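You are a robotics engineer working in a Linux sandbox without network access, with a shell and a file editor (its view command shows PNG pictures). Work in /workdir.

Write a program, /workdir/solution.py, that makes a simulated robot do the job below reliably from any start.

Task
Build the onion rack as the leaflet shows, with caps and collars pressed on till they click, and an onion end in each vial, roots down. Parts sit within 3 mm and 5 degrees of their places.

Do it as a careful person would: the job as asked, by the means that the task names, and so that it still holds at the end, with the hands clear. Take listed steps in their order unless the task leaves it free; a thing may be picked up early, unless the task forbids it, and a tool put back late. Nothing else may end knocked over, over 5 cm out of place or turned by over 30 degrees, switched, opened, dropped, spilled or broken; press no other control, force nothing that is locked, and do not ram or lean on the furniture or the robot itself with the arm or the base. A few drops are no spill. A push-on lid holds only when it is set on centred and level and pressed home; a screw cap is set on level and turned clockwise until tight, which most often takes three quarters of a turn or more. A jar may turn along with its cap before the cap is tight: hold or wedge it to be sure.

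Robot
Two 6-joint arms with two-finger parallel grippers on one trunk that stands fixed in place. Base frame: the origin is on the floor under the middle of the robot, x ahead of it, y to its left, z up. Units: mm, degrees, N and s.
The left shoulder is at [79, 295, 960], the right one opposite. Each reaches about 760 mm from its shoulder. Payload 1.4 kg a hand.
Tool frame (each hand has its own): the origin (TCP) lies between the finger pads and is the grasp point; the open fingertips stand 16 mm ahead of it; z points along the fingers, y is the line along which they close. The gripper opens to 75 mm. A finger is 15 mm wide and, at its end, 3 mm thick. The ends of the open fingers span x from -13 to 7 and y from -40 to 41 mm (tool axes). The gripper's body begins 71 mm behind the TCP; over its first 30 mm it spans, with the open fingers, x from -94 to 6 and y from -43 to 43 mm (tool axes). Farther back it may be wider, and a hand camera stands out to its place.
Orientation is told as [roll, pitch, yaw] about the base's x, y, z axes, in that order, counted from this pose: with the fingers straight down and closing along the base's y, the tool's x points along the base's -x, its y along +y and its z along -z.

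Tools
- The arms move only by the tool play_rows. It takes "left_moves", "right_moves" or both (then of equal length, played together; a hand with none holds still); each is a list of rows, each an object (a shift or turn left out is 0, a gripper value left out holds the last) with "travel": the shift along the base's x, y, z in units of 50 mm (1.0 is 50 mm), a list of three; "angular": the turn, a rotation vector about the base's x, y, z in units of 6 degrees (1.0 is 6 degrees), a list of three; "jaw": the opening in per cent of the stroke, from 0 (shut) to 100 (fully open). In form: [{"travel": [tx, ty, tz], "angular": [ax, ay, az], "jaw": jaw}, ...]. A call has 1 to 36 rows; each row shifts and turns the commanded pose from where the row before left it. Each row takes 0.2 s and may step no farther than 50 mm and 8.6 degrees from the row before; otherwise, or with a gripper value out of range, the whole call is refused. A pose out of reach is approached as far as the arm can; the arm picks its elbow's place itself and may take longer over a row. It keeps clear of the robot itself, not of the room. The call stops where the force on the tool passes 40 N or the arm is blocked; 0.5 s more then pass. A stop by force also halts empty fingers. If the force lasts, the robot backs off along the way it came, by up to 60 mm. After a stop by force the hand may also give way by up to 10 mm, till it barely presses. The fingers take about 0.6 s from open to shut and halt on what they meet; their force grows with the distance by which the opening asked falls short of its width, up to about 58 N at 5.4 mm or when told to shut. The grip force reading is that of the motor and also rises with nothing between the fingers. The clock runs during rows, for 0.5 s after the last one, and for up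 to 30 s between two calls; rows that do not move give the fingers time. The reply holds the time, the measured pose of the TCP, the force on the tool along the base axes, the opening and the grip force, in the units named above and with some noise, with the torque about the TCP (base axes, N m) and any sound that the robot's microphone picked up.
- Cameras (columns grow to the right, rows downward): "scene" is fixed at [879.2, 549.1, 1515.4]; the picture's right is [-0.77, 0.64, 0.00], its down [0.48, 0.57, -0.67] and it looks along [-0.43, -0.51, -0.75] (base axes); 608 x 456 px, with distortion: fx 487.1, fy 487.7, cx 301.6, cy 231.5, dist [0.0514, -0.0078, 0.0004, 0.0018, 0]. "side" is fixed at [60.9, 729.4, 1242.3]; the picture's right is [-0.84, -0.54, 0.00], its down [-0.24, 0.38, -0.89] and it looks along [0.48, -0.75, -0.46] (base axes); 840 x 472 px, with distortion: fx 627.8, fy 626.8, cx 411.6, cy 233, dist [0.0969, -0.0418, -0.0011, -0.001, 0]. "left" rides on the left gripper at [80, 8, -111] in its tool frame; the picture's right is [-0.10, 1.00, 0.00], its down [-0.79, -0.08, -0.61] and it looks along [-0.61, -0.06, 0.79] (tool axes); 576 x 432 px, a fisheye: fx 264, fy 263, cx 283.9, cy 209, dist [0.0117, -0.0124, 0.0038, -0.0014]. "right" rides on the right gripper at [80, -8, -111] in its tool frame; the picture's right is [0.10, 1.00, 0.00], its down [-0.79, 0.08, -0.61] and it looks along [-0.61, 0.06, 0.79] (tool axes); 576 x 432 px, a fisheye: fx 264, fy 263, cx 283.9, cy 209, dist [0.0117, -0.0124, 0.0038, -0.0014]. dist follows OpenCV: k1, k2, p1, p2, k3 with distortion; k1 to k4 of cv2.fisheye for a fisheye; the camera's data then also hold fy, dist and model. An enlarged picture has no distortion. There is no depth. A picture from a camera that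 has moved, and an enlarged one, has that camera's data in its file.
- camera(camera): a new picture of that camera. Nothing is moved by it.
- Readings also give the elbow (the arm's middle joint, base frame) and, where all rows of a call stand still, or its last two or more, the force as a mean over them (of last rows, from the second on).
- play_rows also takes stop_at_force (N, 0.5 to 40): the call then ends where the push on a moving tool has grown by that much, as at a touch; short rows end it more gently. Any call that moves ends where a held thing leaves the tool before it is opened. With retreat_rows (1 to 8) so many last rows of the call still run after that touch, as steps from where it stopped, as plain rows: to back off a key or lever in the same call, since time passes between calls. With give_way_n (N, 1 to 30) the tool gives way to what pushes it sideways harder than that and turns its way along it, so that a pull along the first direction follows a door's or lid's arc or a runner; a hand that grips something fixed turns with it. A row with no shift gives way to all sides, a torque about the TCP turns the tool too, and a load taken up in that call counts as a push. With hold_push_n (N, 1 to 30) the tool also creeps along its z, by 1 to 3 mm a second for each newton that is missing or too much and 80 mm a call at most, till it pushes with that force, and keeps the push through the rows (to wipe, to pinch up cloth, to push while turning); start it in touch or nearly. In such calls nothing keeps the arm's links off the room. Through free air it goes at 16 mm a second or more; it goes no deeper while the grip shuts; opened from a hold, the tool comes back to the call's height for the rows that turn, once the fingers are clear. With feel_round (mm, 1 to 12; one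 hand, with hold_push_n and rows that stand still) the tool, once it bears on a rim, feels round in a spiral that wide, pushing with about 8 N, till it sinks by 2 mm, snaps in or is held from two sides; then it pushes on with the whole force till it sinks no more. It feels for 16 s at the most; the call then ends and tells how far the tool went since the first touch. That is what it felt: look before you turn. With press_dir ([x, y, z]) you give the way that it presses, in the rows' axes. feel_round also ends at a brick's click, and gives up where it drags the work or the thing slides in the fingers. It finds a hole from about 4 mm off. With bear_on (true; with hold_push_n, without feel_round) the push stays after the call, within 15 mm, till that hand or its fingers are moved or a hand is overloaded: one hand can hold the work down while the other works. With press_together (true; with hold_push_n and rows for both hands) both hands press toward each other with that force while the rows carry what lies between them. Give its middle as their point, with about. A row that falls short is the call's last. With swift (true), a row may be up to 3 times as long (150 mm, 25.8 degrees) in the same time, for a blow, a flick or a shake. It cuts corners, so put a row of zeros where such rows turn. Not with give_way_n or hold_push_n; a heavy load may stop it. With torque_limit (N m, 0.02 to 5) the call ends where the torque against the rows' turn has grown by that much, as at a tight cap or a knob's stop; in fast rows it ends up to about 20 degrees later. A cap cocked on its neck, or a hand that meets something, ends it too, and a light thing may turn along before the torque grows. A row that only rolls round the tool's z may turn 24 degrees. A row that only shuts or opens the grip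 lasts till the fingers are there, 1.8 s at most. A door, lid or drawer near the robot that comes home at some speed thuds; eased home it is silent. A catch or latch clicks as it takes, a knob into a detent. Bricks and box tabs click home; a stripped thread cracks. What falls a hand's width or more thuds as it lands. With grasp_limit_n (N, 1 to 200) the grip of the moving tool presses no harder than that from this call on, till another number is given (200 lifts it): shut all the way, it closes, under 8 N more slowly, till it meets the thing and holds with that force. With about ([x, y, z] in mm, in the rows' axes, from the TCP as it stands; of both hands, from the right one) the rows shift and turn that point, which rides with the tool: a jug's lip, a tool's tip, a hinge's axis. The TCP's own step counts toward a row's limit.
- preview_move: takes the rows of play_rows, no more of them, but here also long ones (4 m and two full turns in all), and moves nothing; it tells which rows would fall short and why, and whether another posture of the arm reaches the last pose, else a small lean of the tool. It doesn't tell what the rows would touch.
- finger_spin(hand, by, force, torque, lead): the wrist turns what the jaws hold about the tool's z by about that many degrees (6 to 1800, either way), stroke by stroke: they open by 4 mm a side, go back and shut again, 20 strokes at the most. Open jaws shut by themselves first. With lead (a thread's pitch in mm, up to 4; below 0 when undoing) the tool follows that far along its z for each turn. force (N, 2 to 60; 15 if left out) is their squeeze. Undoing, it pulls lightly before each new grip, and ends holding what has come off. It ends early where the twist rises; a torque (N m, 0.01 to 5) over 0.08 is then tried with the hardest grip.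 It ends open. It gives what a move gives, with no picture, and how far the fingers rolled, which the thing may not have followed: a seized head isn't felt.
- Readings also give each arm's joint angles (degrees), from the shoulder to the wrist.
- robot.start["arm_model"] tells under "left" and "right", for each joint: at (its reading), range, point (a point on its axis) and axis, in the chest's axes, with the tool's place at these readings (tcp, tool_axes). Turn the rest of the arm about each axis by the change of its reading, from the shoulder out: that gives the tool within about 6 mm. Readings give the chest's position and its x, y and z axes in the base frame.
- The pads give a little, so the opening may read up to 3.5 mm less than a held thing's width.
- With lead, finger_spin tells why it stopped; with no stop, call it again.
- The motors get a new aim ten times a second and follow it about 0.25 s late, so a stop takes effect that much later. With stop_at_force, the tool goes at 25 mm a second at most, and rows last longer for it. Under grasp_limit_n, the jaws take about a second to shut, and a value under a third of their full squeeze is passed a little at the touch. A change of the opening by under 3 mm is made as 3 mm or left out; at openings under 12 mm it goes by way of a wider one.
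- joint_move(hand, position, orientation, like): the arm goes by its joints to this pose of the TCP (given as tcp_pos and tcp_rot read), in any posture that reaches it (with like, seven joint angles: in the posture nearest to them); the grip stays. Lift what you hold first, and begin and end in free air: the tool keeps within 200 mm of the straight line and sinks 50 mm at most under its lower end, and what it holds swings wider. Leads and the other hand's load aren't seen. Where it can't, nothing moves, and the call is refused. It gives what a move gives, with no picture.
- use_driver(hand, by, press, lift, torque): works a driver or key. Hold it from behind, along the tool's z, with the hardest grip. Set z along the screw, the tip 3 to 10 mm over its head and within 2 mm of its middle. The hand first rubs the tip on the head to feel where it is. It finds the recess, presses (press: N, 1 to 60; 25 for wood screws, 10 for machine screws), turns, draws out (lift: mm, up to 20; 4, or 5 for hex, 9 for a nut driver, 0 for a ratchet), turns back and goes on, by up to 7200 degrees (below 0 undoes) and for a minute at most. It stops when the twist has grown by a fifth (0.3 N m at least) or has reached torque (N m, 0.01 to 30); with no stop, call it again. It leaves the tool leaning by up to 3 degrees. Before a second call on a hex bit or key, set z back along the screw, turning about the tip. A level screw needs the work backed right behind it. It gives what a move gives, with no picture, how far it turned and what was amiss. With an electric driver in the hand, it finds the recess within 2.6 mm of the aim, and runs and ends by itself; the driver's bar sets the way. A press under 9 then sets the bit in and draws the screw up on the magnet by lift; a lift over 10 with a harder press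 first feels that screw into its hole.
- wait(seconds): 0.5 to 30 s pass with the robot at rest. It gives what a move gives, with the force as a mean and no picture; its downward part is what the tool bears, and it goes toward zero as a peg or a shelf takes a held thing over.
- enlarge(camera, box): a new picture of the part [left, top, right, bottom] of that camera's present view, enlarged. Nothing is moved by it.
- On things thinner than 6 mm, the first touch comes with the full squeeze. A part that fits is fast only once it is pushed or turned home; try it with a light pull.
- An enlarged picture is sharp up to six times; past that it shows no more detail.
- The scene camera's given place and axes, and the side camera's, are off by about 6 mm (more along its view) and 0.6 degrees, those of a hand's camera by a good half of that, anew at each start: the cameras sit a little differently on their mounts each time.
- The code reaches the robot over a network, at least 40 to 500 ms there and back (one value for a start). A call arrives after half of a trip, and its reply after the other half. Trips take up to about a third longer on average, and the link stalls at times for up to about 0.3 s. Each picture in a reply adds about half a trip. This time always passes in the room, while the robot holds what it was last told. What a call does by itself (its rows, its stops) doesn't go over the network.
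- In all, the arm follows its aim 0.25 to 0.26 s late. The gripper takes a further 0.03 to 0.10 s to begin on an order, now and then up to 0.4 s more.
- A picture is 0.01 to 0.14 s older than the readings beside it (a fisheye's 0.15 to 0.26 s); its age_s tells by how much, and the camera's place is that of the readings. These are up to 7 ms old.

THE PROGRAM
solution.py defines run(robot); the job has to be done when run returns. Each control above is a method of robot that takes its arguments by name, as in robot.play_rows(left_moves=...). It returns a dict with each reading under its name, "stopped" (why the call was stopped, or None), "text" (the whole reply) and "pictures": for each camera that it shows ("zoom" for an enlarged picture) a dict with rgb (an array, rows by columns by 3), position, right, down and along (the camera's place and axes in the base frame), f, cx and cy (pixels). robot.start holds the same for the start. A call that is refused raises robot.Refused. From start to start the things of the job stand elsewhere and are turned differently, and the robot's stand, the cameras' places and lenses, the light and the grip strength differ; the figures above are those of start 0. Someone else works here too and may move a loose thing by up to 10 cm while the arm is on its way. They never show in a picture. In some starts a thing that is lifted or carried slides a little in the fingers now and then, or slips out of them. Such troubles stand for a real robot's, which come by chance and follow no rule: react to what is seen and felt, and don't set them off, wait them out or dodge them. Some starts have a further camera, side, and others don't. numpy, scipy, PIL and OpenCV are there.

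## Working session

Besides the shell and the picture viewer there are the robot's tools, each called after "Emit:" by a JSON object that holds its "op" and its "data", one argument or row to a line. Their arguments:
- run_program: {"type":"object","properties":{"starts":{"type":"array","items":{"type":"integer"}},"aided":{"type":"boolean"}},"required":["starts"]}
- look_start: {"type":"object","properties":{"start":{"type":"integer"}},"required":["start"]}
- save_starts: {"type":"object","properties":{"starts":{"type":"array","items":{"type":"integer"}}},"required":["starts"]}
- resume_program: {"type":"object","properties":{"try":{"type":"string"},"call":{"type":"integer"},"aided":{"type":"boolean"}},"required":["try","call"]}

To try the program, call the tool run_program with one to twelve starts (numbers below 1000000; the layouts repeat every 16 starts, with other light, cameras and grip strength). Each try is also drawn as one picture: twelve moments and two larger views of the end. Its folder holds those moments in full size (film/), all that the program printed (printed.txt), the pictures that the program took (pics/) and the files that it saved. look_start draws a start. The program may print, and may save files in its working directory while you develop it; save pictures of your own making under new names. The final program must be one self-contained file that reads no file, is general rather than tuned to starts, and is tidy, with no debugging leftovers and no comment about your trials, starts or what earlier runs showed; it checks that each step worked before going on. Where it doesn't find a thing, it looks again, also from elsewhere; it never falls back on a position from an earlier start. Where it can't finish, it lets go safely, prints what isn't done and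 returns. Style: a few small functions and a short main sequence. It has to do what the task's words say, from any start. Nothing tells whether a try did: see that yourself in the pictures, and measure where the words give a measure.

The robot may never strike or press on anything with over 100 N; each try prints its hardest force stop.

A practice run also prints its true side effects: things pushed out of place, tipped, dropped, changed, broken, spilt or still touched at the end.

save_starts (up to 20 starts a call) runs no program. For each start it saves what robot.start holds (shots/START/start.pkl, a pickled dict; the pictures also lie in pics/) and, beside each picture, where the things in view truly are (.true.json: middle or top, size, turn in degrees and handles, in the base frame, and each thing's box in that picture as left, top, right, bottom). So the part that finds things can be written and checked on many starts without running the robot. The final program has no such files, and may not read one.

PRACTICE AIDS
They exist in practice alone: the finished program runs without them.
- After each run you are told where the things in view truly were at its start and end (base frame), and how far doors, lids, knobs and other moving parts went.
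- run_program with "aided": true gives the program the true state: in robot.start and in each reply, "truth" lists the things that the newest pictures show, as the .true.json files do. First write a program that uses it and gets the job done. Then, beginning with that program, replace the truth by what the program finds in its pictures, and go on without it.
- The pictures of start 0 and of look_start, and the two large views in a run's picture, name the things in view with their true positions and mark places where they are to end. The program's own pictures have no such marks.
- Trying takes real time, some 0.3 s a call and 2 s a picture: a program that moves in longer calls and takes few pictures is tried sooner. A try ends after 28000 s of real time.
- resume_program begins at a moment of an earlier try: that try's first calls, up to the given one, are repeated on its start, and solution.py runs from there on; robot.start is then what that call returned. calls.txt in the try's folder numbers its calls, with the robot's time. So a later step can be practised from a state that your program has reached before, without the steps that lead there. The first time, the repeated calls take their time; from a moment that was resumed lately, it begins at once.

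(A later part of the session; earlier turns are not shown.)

```bash
cd /workdir && cat src/5_plan* src/6_find*
```

```text
# ---------------------------------------------------------------- planning grasps and ways

Grip = namedtuple('Grip', 'gap force headings holds')
ROUND, SQUARE = np.arange(0, 360, 10)[:, None], np.arange(0, 360, 10).reshape(4, 9)
OBLONG = np.array([[82, 90, 98], [262, 270, 278]])
# Headings in one column are alike by the part's symmetry. A hold is x and z in the part, x and z in the tool, the
# part's width there and what speaks against it. The rail is held by a web between two of its holes.
GRIPS = {
    'post': Grip(42, 60, SQUARE, [(0, 49, 0, 7, 26, 0), (0, 71, 0, 8, 12, 3)]),
    'rail': Grip(50, 60, OBLONG, [(x, 12, *tool, 25, cost + abs(x) / 30) for x in (0, -56, 56)
                                  for tool, cost in (((-3, 3.8), 0), ((-2, 8.3), 2))]),
    'cap': Grip(40, 60, ROUND, [(0, 13, 0, 8, 24, 0), (0, 14, 0, 12, 24, 1), (0, 14, -5, 14, 24, 4)]),
    'vial': Grip(46, 60, ROUND, [(0, 79, 0, 8, 32, 0), (0, 84, 0, 8, 32, 1.5)]),
    'collar': Grip(48, 60, ROUND, [(0, 15, 0, 8, 34, 0), (0, 16, 0, 12, 34, 2)]),
    'onion': Grip(28, 4, ROUND, [(0, 80, 0, z, 11, cost) for z, cost in ((9, 0), (11.5, 0.5), (13, 1), (14, 2))]),
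}
PITCHES = np.arange(-120, 121, 3)


def hand_balls(gap):
    """Balls, each (x, y, z, radius) in tool axes, that fill the hand and its camera."""
    balls = [(88, y, -120, 16) for y in (-8, 8)] + [(x, 0, -123, 9) for x in (25, 45, 65)]
    balls += [(x, y, -72, 19) for x in (-84, -57, -31, -5) for y in (-32, 0, 32)]
    balls += [(-43, 0, z, radius) for z, radius in ((-105, 38), (-140, 38), (-190, 52))]
    for z, back, radius in (14.7, 6.5, 1.3), (8, 13, 1.8), (0, 20, 2.5), (-10, 29, 4), (-22, 40, 7), (-44, 85, 13):
        for x in np.linspace(6.5 - radius, radius - back, 3 + int(back / 20)):
            balls += [(x, side * (gap / 2 + radius), z, radius) for side in (-1, 1)]
    return np.array(balls, float)


def room(poses, balls, things):
    """How far each ball, at each pose, is from the table and the things."""
    centres = carry(poses, balls[:, :3])
    distance = centres[..., 2] - TABLE
    for thing in things:
        distance = np.minimum(distance, thing.distance(centres))
    return distance - balls[:, 3]


@lru_cache
def grasps(kind):
    """The tool poses, in a part's axes, that hold it, and what speaks against each; both as [symmetry, grasp]."""
    grip, poses, costs = GRIPS[kind], [], []
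    for x, z, side, depth, width, cost in grip.holds:
        poses.append(tool_pose([x, 0, z], grip.headings[..., None], PITCHES) @ shift(-side, 0, -depth))
        balls = hand_balls(width + 0.5)
        fouled = (Thing(kind, np.eye(4)).distance(carry(poses[-1], balls[:, :3])) < balls[:, 3]).any(-1)
        if kind == 'rail':
            poses[-1][1] = turn('z', 180) @ poses[-1][0]
            fouled[:] = np.abs(PITCHES - 27) > 27
            cost = cost + (np.maximum(PITCHES - 24, 0) / 8) ** 2 + 4 * (grip.headings[..., None] % 90 > 0)
        costs.append(np.where(fouled, np.inf, cost))
    count = len(grip.headings)
    return np.stack(poses, 2).reshape(count, -1, 4, 4), np.stack(costs, 2).reshape(count, -1)


def strain(arm, poses, gap, things):
    """What speaks against tool poses: joints near their limits, a leaning hand and things close by."""
    q, slack = arm.solve(poses)
    slack = np.minimum(slack, arm.solve(raised(poses, 40))[1] + 6)
    costs = np.full(slack.shape, np.inf)
    usable = (slack > 2) & (poses[..., 2, 2] < 0.3)
    free = room(poses[usable], hand_balls(gap), things)
    costs[usable] = (np.where(free.min(-1) > 0.5, 0.5 * np.exp(-np.maximum(free, 0) / 4).sum(-1), np.inf)
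                     + 6 * np.exp(-slack[usable] / 8) + ((poses[usable][:, 2, 0] + 0.25) / 0.5) ** 2
                     + (q[usable][:, 4] / 50) ** 2 + (q[usable][:, 5] / 70) ** 2)
    return costs


Stop = namedtuple('Stop', 'pose costs')
Move = namedtuple('Move', 'cost arm grasp goal')


def rate(arms, kind, pose, things):
    """A part's pose with what each grasp would cost each arm there."""
    poses, costs = grasps(kind)
    usable = np.isfinite(costs)
    near = [thing for thing in things if thing.distance(pose[None, :3, 3])[0] < 330]
    rated = {arm: costs.copy() for arm in arms}
    for arm in arms:
        rated[arm][usable] += strain(arm, pose @ poses[usable], GRIPS[kind].gap, near)
    return Stop(pose, rated)


def best_move(kind, start, end):
    """The best arm and grasp to take a part from one stop to another, and the goal turned to suit that grasp."""
    moves = []
    for arm in start.costs:
        first, second = start.costs[arm], end.costs[arm]
        total = first.min(0) + second.min(0)
        k = total.argmin()
        poses = grasps(kind)[0][:, k]
        grasp = poses[first[:, k].argmin()]
        moves.append(Move(total[k], arm, grasp, end.pose @ poses[second[:, k].argmin()] @ inv(grasp)))
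    return min(moves, key=lambda move: move.cost)


def free_poses(arms, kind, table, things):
    """Poses just over the table, in easy reach and well clear of everything, at which a part can be put down."""
    cells = grid((150, 800), (-720, 560), 5, TABLE + 4)
    clear = np.min([thing.distance(cells) for thing in things] + [-table.distance(cells) - 10], 0)
    spots = cells[6:90:3, ::3].reshape(-1, 3) - 4 * Z
    poses = []
    for yaw in {'onion': range(0, 360, 30), 'rail': range(0, 180, 20), 'post': range(0, 90, 30)}.get(kind, [0]):
        points = spots[:, None] + Thing(kind, resting(kind, yaw)).skin
        space = sample(clear, (points - cells[0, 0])[..., 1::-1] / 5).min(1)
        for arm in arms:
            merit = np.minimum(space, 55) - 0.1 * np.abs(norm(spots[:, :2] - arm.foot[:2, 3], axis=1) - 380)
            merit[space < 12] = -np.inf
            for _ in range(3):
                if np.isfinite(merit.max()):
                    spot = spots[merit.argmax()]
                    poses.append(shift(spot + 3 * Z) @ resting(kind, yaw))
                    merit[norm(spots - spot, axis=1) < 70] = -np.inf
    return poses


def travel(arm, pose, things):
    """Takes the hand, with its load, up, over the things and down to a pose."""
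    balls = hand_balls(max(arm.gap, arm.jaw * FULL_GAP / 100))
    if arm.load:
        balls = np.vstack([balls, np.pad(arm.load.skin, ((0, 0), (0, 1)))])
    start = arm.true(arm.target)

    def way(height, straight, paces):
        above = [raised(end, max(0, height - room(end, balls, []).min())) for end in (start, pose)]
        legs = zip((start, *above), (*above, pose), paces, (True, straight, True))
        return np.clip(np.vstack([arm.route(*leg) for leg in legs]), *LIMITS)

    def shortfall(path):
        poses = arm.true(path)
        free = room(poses, balls, things).min(1)
        wanted = [free[end] + 0.25 * norm(poses[:, :2, 3] - poses[end, :2, 3], axis=1) for end in (0, -1)]
        jump = np.abs(np.diff(path, axis=0)).max()
        return max(0, (np.minimum(np.minimum(*wanted), 20) - free).max() - 1) + 100 * (jump > 8)

    best = (np.inf,)
    for height, straight in product(range(100, 300, 20), (False, True)):
        best = min(best, (shortfall(way(height, straight, (8, 8, 8))), height, straight))
        if best[0] == 0:
            break
    path = way(*best[1:], (25, 40, 25))
    if not arm.play([*path, path[-1], path[-1]]):
        raise Trouble(f'the {arm.side} arm was stopped on its way')
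    arm.rest()


def park(arm, things):
    pose = tool_pose([270, arm.sign * 380, 1000], 0, 0)
    if norm(gap_between(arm.pose, pose)) > 30:
        travel(arm, pose, things)


# ---------------------------------------------------------------- finding things

# How high the rail lies on its riser, and an onion in its cradle.
STANDS = {'rail': 12, 'onion': 13.5}


def colours(view):
    """Redness, greenness and brightness of each pixel, as logarithms relative to the table top."""
    if not hasattr(view, 'colours'):
        r, g, b = np.moveaxis(np.log(cv2.GaussianBlur(view.rgb.astype(np.float32), (0, 0), 1.0) + 6), 2, 0)
        channels = np.dstack([r - b, g - (r + b) / 2, (r + g + b) / 3])
        pixels = view.project(grid((400, 620), (-420, 350), 10, TABLE))
        values = sample(channels, pixels)[view.shows(pixels)]
        view.colours = channels - np.median(values[values[:, 2] >= np.percentile(values[:, 2], 40)], axis=0)
    return view.colours


def spot_base(view, height):
    """A first idea of the base's pose: the best place for a slate-coloured rectangle with lighter surroundings."""
    points = grid((200, 800), (-450, 400), 5, height + 22)
    pixels = view.project(points)
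    red, _, bright = np.moveaxis(sample(colours(view), pixels), 2, 0)
    slate = (((red < -0.2) & (bright < -0.3)) - 0.4) * view.shows(pixels)
    best = (-np.inf,)
    for yaw in range(0, 180, 5):
        distance = Thing('base', turn('z', yaw)).distance(grid((-190, 191), (-190, 191), 5, 14))
        merit = cv2.filter2D(slate, -1, (distance <= 0) - 0.7 * (distance > 10) * (distance < 30), borderType=0)
        best = max(best, (merit.max(), yaw, *points.reshape(-1, 3)[merit.argmax()]))
    return shift(*best[2:4], height) @ turn('z', best[1])


def fit_base(view, guesses, others=(), least=0.8):
    """The base's pose in a picture, from the first of the guesses that leads to a good fit, or None. The others are
    parts on it, in its axes."""
    for pose in guesses:
        base = Thing('base', pose)
        for spread, reach, turns in ([15] * 3 + [4] * 3, 45, range(-9, 10, 3)), *[([6] * 3 + [2] * 3, 10, [0])] * 2:
            parts = [other.moved(base.pose) for other in others]
            move, share = align(view, [base, *parts], shift(base.middle), spread, reach, turns=turns)
            base.pose = move @ base.pose
        if share > least:
            return base.pose
    return None


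def unexplained(view, known):
    """Where a picture shows neither the hand nor a known thing."""
    free = 1 - view.blind
    for thing in known:
        paint(free, view.project(thing.skin), 0, 3)
    return free


def nearness(view, points):
    return np.clip(2 - norm(points - view.eye, axis=-1) / 330, 0, 1)


def likeness(view, kind):
    """How much each pixel has a kind's colour, from 0 to 1."""
    red, green, bright = np.moveaxis(colours(view), 2, 0)
    if kind == 'table':
        return 1.0 * (red > -0.04) * (bright > -0.8)
    if kind in ('collar', 'onion'):
        return np.clip((green - 0.06) / 0.35, 0, 1)
    return np.clip(red / 0.15 - 1.3, 0, 1) * ((green < -0.01) == (kind == 'cap'))


def vote(views, kind, points, known):
    """For points in space, the share of the views in which they have a kind's colour."""
    votes = weights = 0
    for view in views:
        pixels = view.project(points)
        weight = sample(unexplained(view, known), pixels, outside=0) * nearness(view, points)
        votes, weights = votes + weight * sample(likeness(view, kind), pixels), weights + weight
    return votes / (weights + 0.15)


def colour_maps(views, kind, poses, known, cells):
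    """For each pose over the origin, how well such a part on each cell fits the views' colours."""
    heights = (np.arange(6, 84, 15) if kind == 'post' else np.arange(5, 24, 6.5))[:, None, None, None] * Z
    votes = vote(views, kind, cells + heights, known)
    half = 4 * int(np.abs(Thing(kind, poses[0]).skin[:, :2]).max() / 4 + 5)
    window = grid((-half, half + 1), (-half, half + 1), 4, 0) + heights
    for pose in poses:
        distance = Thing(kind, pose).distance(window)
        inside = np.clip(0.3 - distance / 3, 0, 1)
        if kind == 'onion':
            inside *= np.interp(carry(inv(pose), window)[..., 2], [30, 105], [-0.3, 1])
        around = (distance > 7) & (distance < 15) & inside.any(axis=(1, 2), keepdims=True)
        kernels = inside / np.abs(inside).sum() - around / around.sum()
        yield sum(cv2.filter2D(layer, -1, kernel, borderType=0) for layer, kernel in zip(votes, kernels) if kernel.any())


def edge_merit(view, poses, edges, free, blur, strong):
    """For each pose, the share of the edges that the view shows at all, and the share that it confirms."""
    points, directions = carry(poses, edges[0]), edges[1] @ np.swapaxes(poses[..., :3, :3], -1, -2)
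    pixels, across = view.edge_pixels(points.reshape(-1, 3), directions.reshape(-1, 3))
    shown = sample(free, pixels, outside=0)
    confirmed = shown * np.clip(contrast(view.slopes(blur), pixels, across) / strong, -1, 1)
    return np.array([shown, confirmed]).reshape(2, len(poses), -1).mean(2)


def edge_maps(views, kind, poses, known, cells):
    """For each pose over the origin, how well such a round part on each cell fits the views' edges."""
    edges = [column[::6] for column in Thing('can', np.eye(4), SHAPES[kind]).edges([300, 0, 300])]
    for pose in poses:
        votes = weights = 0
        for view in views:
            near = nearness(view, cells) * view.shows(view.project(cells + 20 * Z))
            shares = np.zeros((2, *near.shape))
            if near.any():
                places = shift(cells[near > 0]) @ pose
                ex, ey, _ = (inv(places) @ view.pose[:, 3])[:, :3].T
                places = places @ turn('z', np.degrees(np.arctan2(ey, ex)))
                shares[:, near > 0] = edge_merit(view, places, edges, unexplained(view, known), 1.3, 0.25)
            shares = ndimage.maximum_filter(shares, (1, 2, 2))
            votes, weights = votes + near * shares[1], weights + near * shares[0]
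        yield votes / (weights + 0.7)


def candidates(views, kind, known, table, stands):
    """Parts of a kind at the poses that the views speak for, each with its merit, the best first."""
    low, high = table.skin.min(0) + 12, table.skin.max(0) - 12
    cells = grid((low[0], high[0]), (low[1], high[1]), 4, TABLE)
    on_stand = np.all([stand.distance(cells + Z) > 0 for stand in stands], 0) != bool(stands)
    yaws = {'rail': range(0, 180, 3), 'onion': range(0, 360, 5)}.get(kind, [0])
    poses = [raised(resting(kind, yaw), height) for height in sorted({0, STANDS.get(kind, 0)}) for yaw in yaws]
    maps = np.array(list((edge_maps if kind == 'vial' else colour_maps)(views, kind, poses, known, cells)))
    if kind in STANDS:
        maps[:len(yaws)] *= ~on_stand
        maps[len(yaws):] *= on_stand
    merit, best = maps.max(0), maps.argmax(0)
    merit *= np.min([thing.distance(cells + 14 * Z) for thing in known], 0) > 6
    peaks = np.argwhere((merit == ndimage.maximum_filter(merit, 9)) & (merit > 0.1))
    found = [(merit[i, j], Thing(kind, shift(cells[i, j]) @ poses[best[i, j]])) for i, j in peaks]
    return sorted(found, key=lambda candidate: -candidate[0])


def confirm(views, part, others):
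    """Fits a part in the views that show it best, and gives the share of its edges that they confirm."""
    def worth(view):
        points = part.skin
        shown = view.shows(view.project(points)) & ~np.any([other.hides(view.eye, points, 0) for other in others], 0)
        return shown.mean() ** 3 / norm(part.middle - view.eye)

    turns = range(-45, 45, 9) if part.kind == 'post' else (0,)
    yaw = 0.01 if part.kind in ('cap', 'vial', 'collar') else 3
    fits = [align(view, [part], shift(part.middle), [4, 4, 1.5, 0.01, 0.01, yaw], 7, others, turns)
            for view in sorted(views, key=worth)[-3:]]
    part.pose = max(fits, key=lambda fit: fit[1])[0] @ part.pose
    return np.mean([share for _, share in fits])


def find_parts(views, kind, count, known, table, stands):
    """Up to so many loose parts of a kind."""
    rated = [(merit * confirm(views, part, known), part)
             for merit, part in candidates(views, kind, known, table, stands)[:count + 3]]
    parts = []
    for merit, part in sorted(rated, key=lambda candidate: -candidate[0]):
        if merit > 0.1 and all(other.distance(part.skin).min() > -2 for other in parts):
            parts.append(part)
    return parts[:count]


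def stands_under(part):
    """The riser under the rail, or an onion's share of the cradle with its two forks."""
    if part.kind == 'rail':
        return [Thing('stand', level(part.pose), [(130, 35, 0, 0, 4)])]
    pose = level(part.pose @ turn('y', -90))
    forks = [Thing('fork', pose @ shift(x, 0, 0), [(2, 11, 0, 0, 22)]) for x in (33, 98)]
    return [Thing('stand', pose @ shift(66, 0, 0), [(72, 30, 0, 0, 5)]), *forks]


def find_leaflet(views):
    """The leaning leaflet, by the edges of its board."""
    poses = np.array([shift(x, y, TABLE) @ turn('z', yaw) @ turn('y', 28)
                      for x in range(600, 860, 8) for y in range(-300, 200, 8) for yaw in range(-12, 13, 3)])
    corners = [(0, -212, 300), (0, -212, 0), (0, 212, 0), (0, 212, 300)]
    edges = joined(segment(corners[i - 1], corners[i], 35) for i in range(4))
    merit = sum(edge_merit(view, poses, edges, 1 - view.blind, 2, 0.5)[1] for view in views)
    return Thing('leaflet', poses[merit.argmax()])


def find_table(views, known):
    """A column through that part of the table top which is in reach: the rectangle that has the table's colour."""
    cells = grid((170, 830), (-720, 560), 5, TABLE)
    top = vote(views, 'table', cells, known) > 0.5
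    labels = ndimage.label(ndimage.binary_opening(top, iterations=2))[0]
    top = labels == np.bincount(labels.ravel(), top.ravel() * (labels.ravel() > 0)).argmax()
    xs, ys = cells[top.sum(1) > 60, 0, 0], cells[0, top.sum(0) > 25, 1]
    if not len(xs) or not len(ys):
        raise Trouble('the table is not to be seen')
    centre = (xs[0] + 830) / 2, (ys[0] + ys[-1]) / 2, TABLE
    return Thing('table', shift(centre), [((830 - xs[0]) / 2, (ys[-1] - ys[0]) / 2, 0, -100, 100)])
```

```bash
cd /workdir && cat src/7_survey* src/8_handle* src/9_job*
```

```text
# ---------------------------------------------------------------- surveying the bench

class Bench:
    """The arms, and what is known of the table, the rack so far, the loose parts and the fixtures round them."""

    def __init__(self, robot):
        self.arms = [Arm(robot, side) for side in ('left', 'right')]
        self.table, self.rack, self.loose = None, [], []
        self.fixtures = [Thing('platform', shift(0, 0, 700), [(165, 440, 0, 0, 150)])]

    def things(self, *but):
        return [thing for thing in self.rack + self.loose + self.fixtures if thing not in but]

    def seat(self, kind, x):
        return self.rack[0].pose @ shift(x, 0, SEATS[kind].height)

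    def vacant(self, kind):
        """The places along the base where a kind of part is still missing."""
        taken = [part.pose for part in self.rack if part.kind == kind]
        return [x for x in SEATS[kind].places if all(norm((pose - self.seat(kind, x))[:2, 3]) > 20 for pose in taken)]

    def set_rack(self, pose):
        """Takes the base, with all that is on it, to stand level at a pose."""
        motion = level(pose) @ inv(self.rack[0].pose)
        self.rack = [part.moved(motion) for part in self.rack]

    def make_room(self, arm):
        for other in self.arms:
            if other is not arm:
                park(other, self.things())


def viewpoint(arm, target, heading, pitch, height, aside):
    """A pose with the tool at the height from which the camera sees the target well above the fingers, or as near to
    that as the arm reaches."""
    pose = tool_pose([0, 0, height], heading, pitch)
    eye, sight = (pose @ arm.mount)[:3, 3], pose[:3, :3] @ [-0.3, aside, 0.95]
    pose = shift(target - eye - sight * (target[2] - eye[2]) / sight[2]) @ pose
    inward = (arm.foot[:3, 3] - pose[:3, 3]) * [1, 1, 0]
    poses = shift(np.outer(np.linspace(0, 0.4, 21), inward)) @ pose
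    return poses[np.minimum(arm.solve(poses)[1], 12).argmax()]


def lookouts(arm):
    """Poses from which an arm's camera overlooks the table."""
    return [tool_pose([x, arm.sign * y, z], arm.sign * heading, pitch) for x, y, z, heading, pitch in
            [(420, 70, 970, -10, 18), (470, 310, 980, -5, 22), (350, 350, 950, 0, 0), (350, 130, 950, 0, 0)]]


def lookouts_on(arm, centre):
    """Poses from which an arm's camera sees a point on the table, in postures that differ widely."""
    bearing = np.degrees(np.arctan2(*(centre - arm.foot[:3, 3])[1::-1]))
    poses = [viewpoint(arm, centre, bearing + arm.sign * swing, pitch, TABLE + height, arm.sign * aside) for
             swing, pitch, height, aside in [(-30, 10, 160, 0.2), (-25, 35, 160, -0.2), (0, 25, 230, 0),
                                             (45, 35, 160, 0.2), (45, 5, 170, -0.2)]]
    return [pose for pose in poses if arm.solve(pose)[1] > 3]


def calibrate(arm, base):
    """Calibrates an arm on the base, whose pose the first arm finds. Returns that pose and the views taken."""
    views, sightings, tips_found, seen = [], [], False, base
    poses = lookouts(arm)
    while poses:
        arm.glide(poses.pop(0), straight=False)
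        tips_found = tips_found or arm.find_fingertips()
        views.append(arm.look())
        guesses = [seen] if sightings else (spot_base(views[-1], TABLE + off) for off in (0, 18, -18, 36, -36))
        pose = fit_base(views[-1], guesses)
        if pose is None:
            continue
        if not sightings:
            seen = level(pose)
            poses += lookouts_on(arm, seen[:3, 3])
        sightings.append((views[-1].q, inv(pose) @ views[-1].pose))
        seen = arm.calibrate(sightings, level(seen))
    if len(sightings) < 3 or not tips_found:
        raise Trouble(f'the {arm.side} arm could not calibrate itself on the base')
    base = level(seen) if base is None else base
    if base[:3, 0] @ seen[:3, 0] < 0:
        seen = seen @ turn('z', 180)
    arm.foot = base @ inv(seen) @ arm.shoulder
    for view in views:
        view.pose = arm.true(view.q) @ arm.mount
    return base, views


def take_stock(bench, views):
    """Finds the parts that are not on the rack yet."""
    known = bench.rack + [thing for thing in bench.fixtures if thing.kind == 'leaflet']
    stands = [thing for thing in bench.fixtures if thing.kind == 'stand']
    bench.loose = []
    for kind in 'rail', 'post', 'cap', 'collar', 'onion', 'vial':
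        if bench.vacant(kind):
            bench.loose += find_parts(views, kind, len(bench.vacant(kind)), known + bench.loose, bench.table, stands)
    if not stands:
        bench.fixtures += [stand for part in bench.loose if part.kind in STANDS for stand in stands_under(part)]


def survey(bench):
    """Calibrates the arms and finds everything on the table."""
    base, views = None, []
    for arm in bench.arms:
        bench.make_room(arm)
        base, taken = calibrate(arm, base)
        views += taken
    bench.rack = [Thing('base', base)]
    leaflet = find_leaflet(views)
    bench.table = find_table(views, [*bench.rack, leaflet])
    wall = Thing('wall', shift(500, bench.table.skin[:, 1].min() - 110, TABLE), [(600, 100, 0, 0, 600)])
    bench.fixtures += [leaflet, wall]
    take_stock(bench, views)


def look_again(bench, spot):
    """Surveys the table anew, and a spot on it most of all."""
    views = []
    for arm in bench.arms:
        bench.make_room(arm)
        arm.jaw = 100.0
        for pose in lookouts(arm) + lookouts_on(arm, np.r_[spot[:2], TABLE]):
            poses = np.array([raised(pose, height) for height in range(0, 80, 20)])
            clear = room(poses, hand_balls(FULL_GAP), bench.things()).min(1) > 30
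            if clear.any():
                travel(arm, poses[clear.argmax()], bench.things())
                views.append(arm.look())
    base, *parts = bench.rack
    parts = [part.moved(inv(base.pose)) for part in parts]
    for view in sorted(views, key=lambda view: -view.shows(view.project(base.skin)).mean())[:4]:
        spotted = spot_base(view, TABLE)
        spotted = spotted @ turn('z', 180 * (spotted[:3, 0] @ base.pose[:3, 0] < 0))
        pose = fit_base(view, [base.pose, spotted], parts, 0.55)
        if pose is not None:
            bench.set_rack(pose)
            break
    take_stock(bench, views)


# ---------------------------------------------------------------- handling parts

def look_round(arm, things):
    return arm.look(None if things[0].kind == 'rail' else np.vstack([thing.skin for thing in things]))


def lift(arm, height):
    arm.glide(raised(arm.pose, height), 10)
    arm.rest()


def pick(bench, arm, part, grasp):
    """Lines the hand up over a loose part, grips it and lifts it."""
    grip = GRIPS[part.kind]
    bench.make_room(arm)
    yaw = 0.01 if grip.headings is ROUND and tilt_of(part.pose) < 45 else 4
    arm.jaw = 100 * grip.gap / FULL_GAP
    travel(arm, raised(part.pose @ grasp, 45), bench.things())
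    for heights, reach in ([22], 12), ([9, 0], 3):
        if refit(look_round(arm, [part]), [part], bench.things(part), shift(part.middle),
                 [6, 6, 2, 0.3, 0.3, yaw], reach, least=0.3) < 0.3:
            raise Trouble(f'a {part.kind} is not where it was seen')
        arm.descend(part.pose @ grasp, heights)
    error = gap_between(np.eye(4), inv(arm.pose) @ part.pose @ grasp)
    arm.play([arm.target] * 6, gap=0, grasp_limit_n=grip.force)
    if not any(-5.5 < arm.gap - hold[4] < 4 for hold in grip.holds):
        arm.play([arm.target] * 2, gap=grip.gap)
        lift(arm, 35)
        raise Trouble(f'the fingers did not close on the {part.kind}')
    arm.load = Thing(part.kind, twist(error * [1, 0, 1, 0, 1, 0]) @ inv(grasp))
    bench.loose.remove(part)
    lift(arm, 30)


def release(arm):
    arm.relax()
    kind, arm.load = arm.load.kind, None
    arm.play([arm.target] * 2, gap=GRIPS[kind].gap)
    lift(arm, 35)


def look_at_load(arm, view, others):
    """Corrects the load's pose in the hand from a picture, and gives the share of its edges that are confirmed. It
    turns most easily about the line of the grip."""
    tool = view.pose @ inv(arm.mount)
    part, pivot = arm.load.moved(tool), tool @ shift(0, 0, 8) @ turn('x', 90)
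    share = refit(view, [part], others, pivot, [3, 3, 1, 1, 1, 2], 7, range(-20, 21, 5), least=0.3)
    arm.load.pose = inv(tool) @ part.pose
    return share


def tool_for(arm, goal, height=0, aside=(0, 0, 0), spin=(0, 0, 0)):
    """The tool's pose that has the load's foot at a height over its goal, moved aside and turned about that foot."""
    return displaced(raised(goal, height), np.r_[aside, spin]) @ inv(arm.load.pose)


def set_down(bench, arm, goal):
    """Puts the load down on the table, under a pose just over it."""
    travel(arm, tool_for(arm, goal, 25), bench.things())
    look_at_load(arm, look_round(arm, [arm.held]), bench.things())
    arm.descend(tool_for(arm, goal), [10, 3])
    arm.rest()
    arm.bear([(tool_for(arm, goal, -3), -1 * Z, 4)], np.zeros(3))
    bench.loose.append(Thing(arm.load.kind, raised(goal, -3)))
    release(arm)


def put_away(bench, arm):
    """Puts the load down wherever that is easiest."""
    grip = GRIPS[arm.load.kind]
    poses = np.array(free_poses([arm], arm.load.kind, bench.table, bench.things()))
    if not len(poses):
        raise Trouble(f'there is no room to put the {arm.load.kind} down')
    poses = (poses[:, None] @ turn('z', grip.headings[:, 0] - grip.headings[0, 0])).reshape(-1, 4, 4)
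    costs = strain(arm, raised(poses, 3) @ inv(arm.load.pose), grip.gap, bench.things())
    set_down(bench, arm, poses[costs.argmin()])


def sight(bench, arm, goal, reach):
    """Corrects what is known of the load and of the rack from one picture of both. Returns where the goal, which is
    given in the base's axes, then lies."""
    kind = arm.load.kind
    mouth = raised(bench.rack[0].pose @ goal, SEATS[kind].mouth)
    view = look_round(arm, [arm.held, Thing('mouth', mouth, [(28, 28, 0, -10, 0)])])
    if look_at_load(arm, view, bench.rack) < 0.3:
        raise Trouble(f'the {kind} is not in the hand as it was gripped')
    if refit(view, bench.rack, [arm.held], shift(mouth[:3, 3]), [4, 4, 3, 0.5, 0.5, 1], reach, least=0.4) < 0.4:
        raise Trouble('the rack is not where it was seen')
    place = bench.rack[0].pose @ goal
    tool = tool_for(arm, place, SEATS[kind].drop)
    if arm.solve(tool)[1] < -2 or room(tool, hand_balls(arm.gap), bench.things()).min() < -3:
        raise Trouble(f'the {kind} cannot be put in as it now sits in the hand')
    return place


def height_over(arm, goal):
    """How far the load's highest end is over its goal."""
    return (arm.held.skin - Thing(arm.load.kind, goal).skin)[:, 2].max()


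def way_in(arm, goal, attempt):
    """The level direction in which the load's foot is drawn into its hole, or zeros if it is to go straight down."""
    kind = arm.load.kind
    if kind in ('rail', 'cap', 'onion') or kind == 'collar' and attempt % 2 == 0:
        return np.zeros(3)
    way = (arm.foot - goal)[:3, 3] * [1, 1, 0]
    if kind == 'post':
        diagonals = [goal[:3, :3] @ [a, b, 0] for a in (-1, 1) for b in (-1, 1)]
        way = sorted(diagonals, key=lambda diagonal: -diagonal @ way)[attempt % 3 // 2]
    return way / norm(way)


def slanted(arm, goal, way, height):
    """The tool's pose that has the load's foot over its hole's mouth, with its leading edge dipped."""
    return tool_for(arm, goal, SEATS[arm.load.kind].mouth + height, -7 * way, 8 * np.cross(Z, way))


def enter(arm, goal, way):
    """Lowers the load's foot into the mouth of its hole. A dipped edge is drawn against the hole's wall first."""
    seat, start = SEATS[arm.load.kind], slanted(arm, goal, way, 0)
    arm.descend(start, [9, 4.5])
    arm.rest()
    if way.any():
        steps = [(start, -2 * Z, 4), (raised(shift(7 * way) @ start, -1), 2 * way - 2.5 * Z, 6),
                 (tool_for(arm, goal, seat.mouth - 3), 1.5 * way - 2.5 * Z, 5)]
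    else:
        steps = [(raised(start, -3), 0 * Z, 3)]
    arm.bear(steps + [(tool_for(arm, goal, max(0, seat.mouth - 12)), -2 * Z, 4)], arm.load.pose[:3, 3])
    return height_over(arm, goal) < seat.entered


def sink(arm, goal):
    """Lowers a part that has entered its hole, and rocks it about the hole's mouth if it catches."""
    seat = SEATS[arm.load.kind]
    mouth = shift(goal[:3, 3] + (seat.mouth - 6) * Z)
    for rock in 0, 2, 3.5:
        steps, height = [], height_over(arm, goal)
        if rock:
            for angle in np.arange(20) * 40:
                cone = twist(np.r_[0, 0, 0, min(1, angle / 360) * rock * turn('z', angle)[:3, 0]])
                steps.append((mouth @ cone @ inv(mouth) @ tool_for(arm, goal, height - 3), -2.5 * Z, 1))
        elif height > seat.drop + 25:
            steps.append((tool_for(arm, goal, seat.drop + 14), 0 * Z, 10))
        push = 0 if seat.drop else -2
        arm.bear(steps + [(tool_for(arm, goal, seat.drop + 2), push * Z, 5)], arm.load.pose[:3, 3])
        if height_over(arm, goal) < seat.free:
            return True
    return False


def press(arm, goal):
    """Presses the load home, harder and harder until it clicks."""
    foot, pose = arm.load.pose[:3, 3], arm.pose
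    for force in 12, 19, 26, 32:
        if arm.clicks or not arm.bear([(pose, -force * Z, 4), (pose, -force * Z, 2)], foot):
            break
    arm.bear([(pose, -2 * Z, 5)], foot)
    return arm.clicks > 0


def insert(bench, arm, goal):
    """Sets the load into its place on the rack and lets go of it."""
    kind, place = arm.load.kind, goal
    goal = inv(bench.rack[0].pose) @ goal
    arm.clicks = 0
    for attempt in range(5):
        way = way_in(arm, place, attempt)
        if attempt:
            arm.relax()
            lift(arm, SEATS[kind].mouth + 16 - height_over(arm, place))
            arm.glide(slanted(arm, place, way, 26), 10)
        else:
            travel(arm, slanted(arm, place, way, 28), bench.things())
        place = sight(bench, arm, goal, 10)
        arm.descend(slanted(arm, place, way, 0), [15])
        place = sight(bench, arm, goal, 4)
        if (enter(arm, place, way) or arm.clicks) and (sink if SEATS[kind].free else press)(arm, place):
            release(arm)
            return Thing(kind, place)
    arm.relax()
    lift(arm, SEATS[kind].mouth + 16 - height_over(arm, place))
    raise Trouble(f'a {kind} does not go into its place')


def check_seat(bench, arm, part):
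    """Looks at a part that has just been put in. Gives the share of its edges that are seen, and how far it is off."""
    view, seen = look_round(arm, [part]), part.moved(np.eye(4))
    relative = inv(bench.rack[0].pose) @ part.pose
    refit(view, bench.rack, [part], shift(part.middle), [3, 3, 2, 0.5, 0.5, 1], 5, least=0.4)
    seen.pose = part.pose = bench.rack[0].pose @ relative
    share = refit(view, [seen], bench.rack, shift(part.pose[:3, 3]), [0.5, 0.5, 4, 2, 2, 0.5], 10)
    return share, gap_between(part.pose, seen.pose)


# ---------------------------------------------------------------- the job

DETOUR = 8


def plan(bench, kind):
    """The easiest next move for a loose part of a kind: the part, the move, and whether it ends on the rack. If no
    grasp suits both where the part lies and where it belongs, it is first put down elsewhere."""
    starts = {part: rate(bench.arms, kind, part.pose, bench.things(part)) for part in bench.loose if part.kind == kind}
    if not starts:
        raise Trouble(f'no loose {kind} is to be seen')
    ends = [rate(bench.arms, kind, raised(bench.seat(kind, x), SEATS[kind].drop), bench.things()) for x in bench.vacant(kind)]
    options = []
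    for (part, start), end in product(starts.items(), ends):
        move = best_move(kind, start, end)
        options.append((move.cost, part, move._replace(goal=raised(move.goal, -SEATS[kind].drop)), True))
    if min(option[0] for option in options) > 2.5 * DETOUR:
        for pose in free_poses(bench.arms, kind, bench.table, bench.things()):
            stop = rate(bench.arms, kind, pose, bench.things())
            onward = min(best_move(kind, stop, end).cost for end in ends)
            for part, start in starts.items():
                move = best_move(kind, start, stop)
                options.append((move.cost + onward + DETOUR, part, move, False))
    cost, *choice = min(options, key=lambda option: option[0])
    if not np.isfinite(cost):
        raise Trouble(f'no hand can take a {kind} to its place')
    return choice


def recover(bench, spot):
    for arm in bench.arms:
        if arm.load:
            put_away(bench, arm)
    look_again(bench, spot)


def install(bench, kind):
    """Puts one more part of a kind onto the rack, and starts afresh after a mishap."""
    muddled, spot = False, bench.rack[0].middle
    for _ in range(8):
        try:
            if muddled:
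                recover(bench, spot)
            muddled = False
            bench.set_rack(bench.rack[0].pose)
            part, move, final = plan(bench, kind)
            spot = part.middle
            pick(bench, move.arm, part, move.grasp)
            if final:
                spot = move.goal[:3, 3]
                part = insert(bench, move.arm, move.goal)
                check_seat(bench, move.arm, part)
                bench.rack.append(part)
                return
            set_down(bench, move.arm, move.goal)
        except Trouble as trouble:
            print(f'Trying again: {trouble}.')
            muddled = True
    raise Trouble(f'a {kind} could not be put in')


def withdraw(bench):
    for arm in bench.arms:
        if arm.load:
            put_away(bench, arm)
        park(arm, bench.things())


def run(robot):
    bench = Bench(robot)
    try:
        survey(bench)
        for kind in SEATS:
            while bench.vacant(kind):
                install(bench, kind)
    except (Trouble, robot.Refused) as trouble:
        print(f'Not done: {trouble}.')
    withdraw(bench)
```

```bash
cd /workdir; cat dev/hooks.py dev/logger.py; ls dev runs | head -150
```

```text
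# ---- development hooks
import time as _time
np.set_printoptions(precision=1, suppress=True, linewidth=200)
KINDS = {'slate base': 'base', 'square post': 'post', 'vial rail': 'rail', 'growing vial': 'vial', 'green onion end': 'onion', 'post cap': 'cap', 'vial collar': 'collar'}
_dbg = dict(robot=None, quiet=True, bench=None)


def say(*a):
    _dbg['robot'].note(what='say', text=' '.join(str(x) for x in a))


def _wrap(name):
    def deco(g):
        f = globals()[name]
        globals()[name] = lambda *a, **k: g(f, *a, **k)
    return deco


@_wrap('refit')
def _(f, view, things, others, pivot, spread, reach, turns=(0,), least=0.0):
    before = [(t.kind, t.pose, t.solids) for t in things]
    share = f(view, things, others, pivot, spread, reach, turns, least)
    move = things[0].pose @ inv(before[0][1])
    _dbg['robot'].note(what='align', pose=view.pose, things=before, others=[(t.kind, t.pose, t.solids) for t in others],
                       pivot=pivot, spread=spread, reach=reach, move=move, share=share, pic=view.number, tool=view.tool, gap=view.gap)
    _dbg['last'] = share, gap_between(pivot, move @ pivot)
    return share


_view = Arm.view
def _numbered(self, picture):
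    view = _view(self, picture); view.number = self.robot.n; view.tool = view.pose @ inv(self.mount); view.gap = self.gap
    return view
Arm.view = _numbered


def _true(arm, kind, near):
    T = [t for t in arm.reply.get('truth', []) if KINDS.get(t['name']) == kind]
    B = [t for t in arm.reply.get('truth', []) if t['name'] == 'slate base']
    if B: _dbg['B'] = B[0]
    if not T or 'B' not in _dbg or not _dbg['bench'].rack: return None
    base = _dbg['bench'].rack[0].pose
    B = shift(*_dbg['B']['centre'][:2], 740) @ turn('z', _dbg['B']['yaw'])
    if B[:3, 0] @ base[:3, 0] < 0: B = B @ turn('z', 180)
    W = base @ inv(B)
    t = min(T, key=lambda t: norm(carry(W, [t['centre']])[0] - near))
    d = carry(W, [t['centre']])[0] - near
    return (d, t['tilt']) if norm(d) < 150 else None


@_wrap('calibrate')
def _(f, arm, base):
    base, views = f(arm, base)
    _dbg['robot'].note(what='cal', side=arm.side, zero=arm.zero, flex=arm.flex, mount=arm.mount, foot=arm.foot, base=base)
    return base, views


@_wrap('take_stock')
def _(f, bench, views):
    t0 = _time.process_time(); f(bench, views)
    _dbg['robot'].note(what='stock', views=[(v.number, v.pose, v.tool, v.gap) for v in views], things=[(t.kind, t.pose, t.solids) for t in bench.things()], table=(bench.table.pose, bench.table.solids), rack=len(bench.rack))
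    say('STOCK %.0fs' % (_time.process_time() - t0), *['%s%s' % (t.kind, t.middle.astype(int)[:2].tolist()) for t in bench.loose])


@_wrap('plan')
def _(f, bench, kind):
    t0 = _time.process_time(); part, m, final = f(bench, kind)
    pitch = lambda p: -np.degrees(np.arctan2(p[2, 0], -p[2, 2]))
    say('PLAN', kind, m.arm.side, 'final' if final else 'relay', part.middle.astype(int), '->', m.goal[:3, 3].astype(int), 'cost %.1f pitch %.0f>%.0f' % (m.cost, pitch(part.pose @ m.grasp), pitch(m.goal @ m.grasp)),
        'hold', m.grasp[:3, 3], 't=%.0f cpu %.0f' % (m.arm.reply['clock'], _time.process_time() - t0))
    return part, m, final


@_wrap('pick')
def _(f, bench, arm, part, grasp):
    before = part.middle; f(bench, arm, part, grasp)
    say('  picked: moved', part.middle - before, 'share %.2f' % _dbg['last'][0], 'gap', arm.gap, 'load', gap_between(inv(grasp), arm.load.pose)[:3], 'true', _true(arm, part.kind, arm.held.middle))


@_wrap('look_at_load')
def _(f, arm, view, others):
    before = arm.load.pose; r = f(arm, view, others); _dbg['load'] = r, gap_between(before, arm.load.pose); return r


@_wrap('sight')
def _(f, bench, arm, goal, reach):
    try:
        return f(bench, arm, goal, reach)
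    finally:
        say('  sight load %.2f' % _dbg['load'][0], _dbg['load'][1], 'rack %.2f' % _dbg['last'][0], _dbg['last'][1][:3], 'tilt %.0f' % tilt_of(arm.held.pose), 'true', _true(arm, arm.load.kind, arm.held.middle))


def _traced(name):
    @_wrap(name)
    def _(f, arm, goal, *a):
        r = f(arm, goal, *a)
        say('  ', name, r, 'h %.1f' % height_over(arm, goal), gap_between(goal, arm.held.pose), 'F', arm.reply[arm.side + '_ft_force'], 'gap', arm.gap, 'clicks', arm.clicks,
            'true', _true(arm, arm.load.kind, Thing(arm.load.kind, goal).middle))
        return r


for _n in ('enter', 'sink', 'press'):
    _traced(_n)


@_wrap('check_seat')
def _(f, bench, arm, part):
    r = f(bench, arm, part); say('  CHECK', part.kind, '%.2f' % r[0], r[1], 'true', _true(arm, part.kind, part.middle)); return r


@_wrap('set_down')
def _(f, bench, arm, goal):
    f(bench, arm, goal); part = bench.loose[-1]; say('  set down', part.kind, 'load %.2f' % _dbg['load'][0], _dbg['load'][1], 'true', _true(arm, part.kind, part.middle))


_init = Trouble.__init__
def _trouble(self, text):
    _init(self, text)
    if text != 'out of sight': say('TROUBLE', text)
Trouble.__init__ = _trouble

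_Bench = Bench.__init__
def _bench(self, robot):
    _Bench(self, robot); _dbg['bench'] = self
Bench.__init__ = _bench


@_wrap('run')
def _(f, robot):
    _dbg['robot'] = Logged(robot); f(_dbg['robot'])
import cv2, pickle as _pk, time as _tm
class Logged:
    """Development wrapper: keeps every call and reply (without pixels)."""
    def __init__(s, robot):
        s._r = robot; s.start = robot.start; s.Refused = robot.Refused; s.n = 0
        s._f = open('log.pkl', 'wb'); s._put('start', {}, robot.start)
    def _put(s, name, kw, r):
        r = dict(r); r['pictures'] = {c: {**{k: v for k, v in p.items() if k != 'rgb'}, 'png': cv2.imencode('.png', p['rgb'])[1]} for c, p in r.get('pictures', {}).items()}
        _pk.dump((s.n, name, kw, r), s._f); s._f.flush()
    def note(s, **kw):
        _pk.dump((s.n, 'note', kw, {}), s._f); s._f.flush()
    def __getattr__(s, name):
        def call(**kw):
            s.n += 1
            r = getattr(s._r, name)(**kw); s._put(name, kw, r); return r
        return call
dev:
bench_sight.py
cal1.py
cal2.py
cal_004_start0.pkl
cal_004_start4.pkl
cam0.py
cases.py
dbg.py
exp1.py
exp10.py
exp11.py
exp2.py
exp3.py
exp4.py
exp5.py
exp6.py
exp7.py
exp8.py
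exp9.py
find.py
fit0.py
fits.py
hooks.py
kin.py
lib.py
load.py
logger.py
mkcases.py
says.py
summ.py
t1.py
t10.py
t11.py
t12.py
t13.py
t14.py
t15.py
t16.py
t17.py
t18.py
t2.py
t3.py
t4.py
t5.py
t6.py
t7.py
t8.py
t9.py
t_cal.py
t_plan.py
t_views.py
track.py

runs:
002_start0
003_start0
004_start0
004_start4
005_start0
006_start0
006_start4
007_start16
007_start17
007_start18
007_start19
007_start20
007_start21
007_start22
007_start23
008_start20
009_start22
010_start22
011_start22
012_start17
012_start22
013_start17
013_start19
013_start22
013_start24
014_start17
014_start24
015_start17
015_start19
015_start22
015_start24
016_start17
016_start18
016_start19
016_start20
017_start32
017_start33
017_start34
017_start35
017_start36
017_start37
017_start38
017_start39
```

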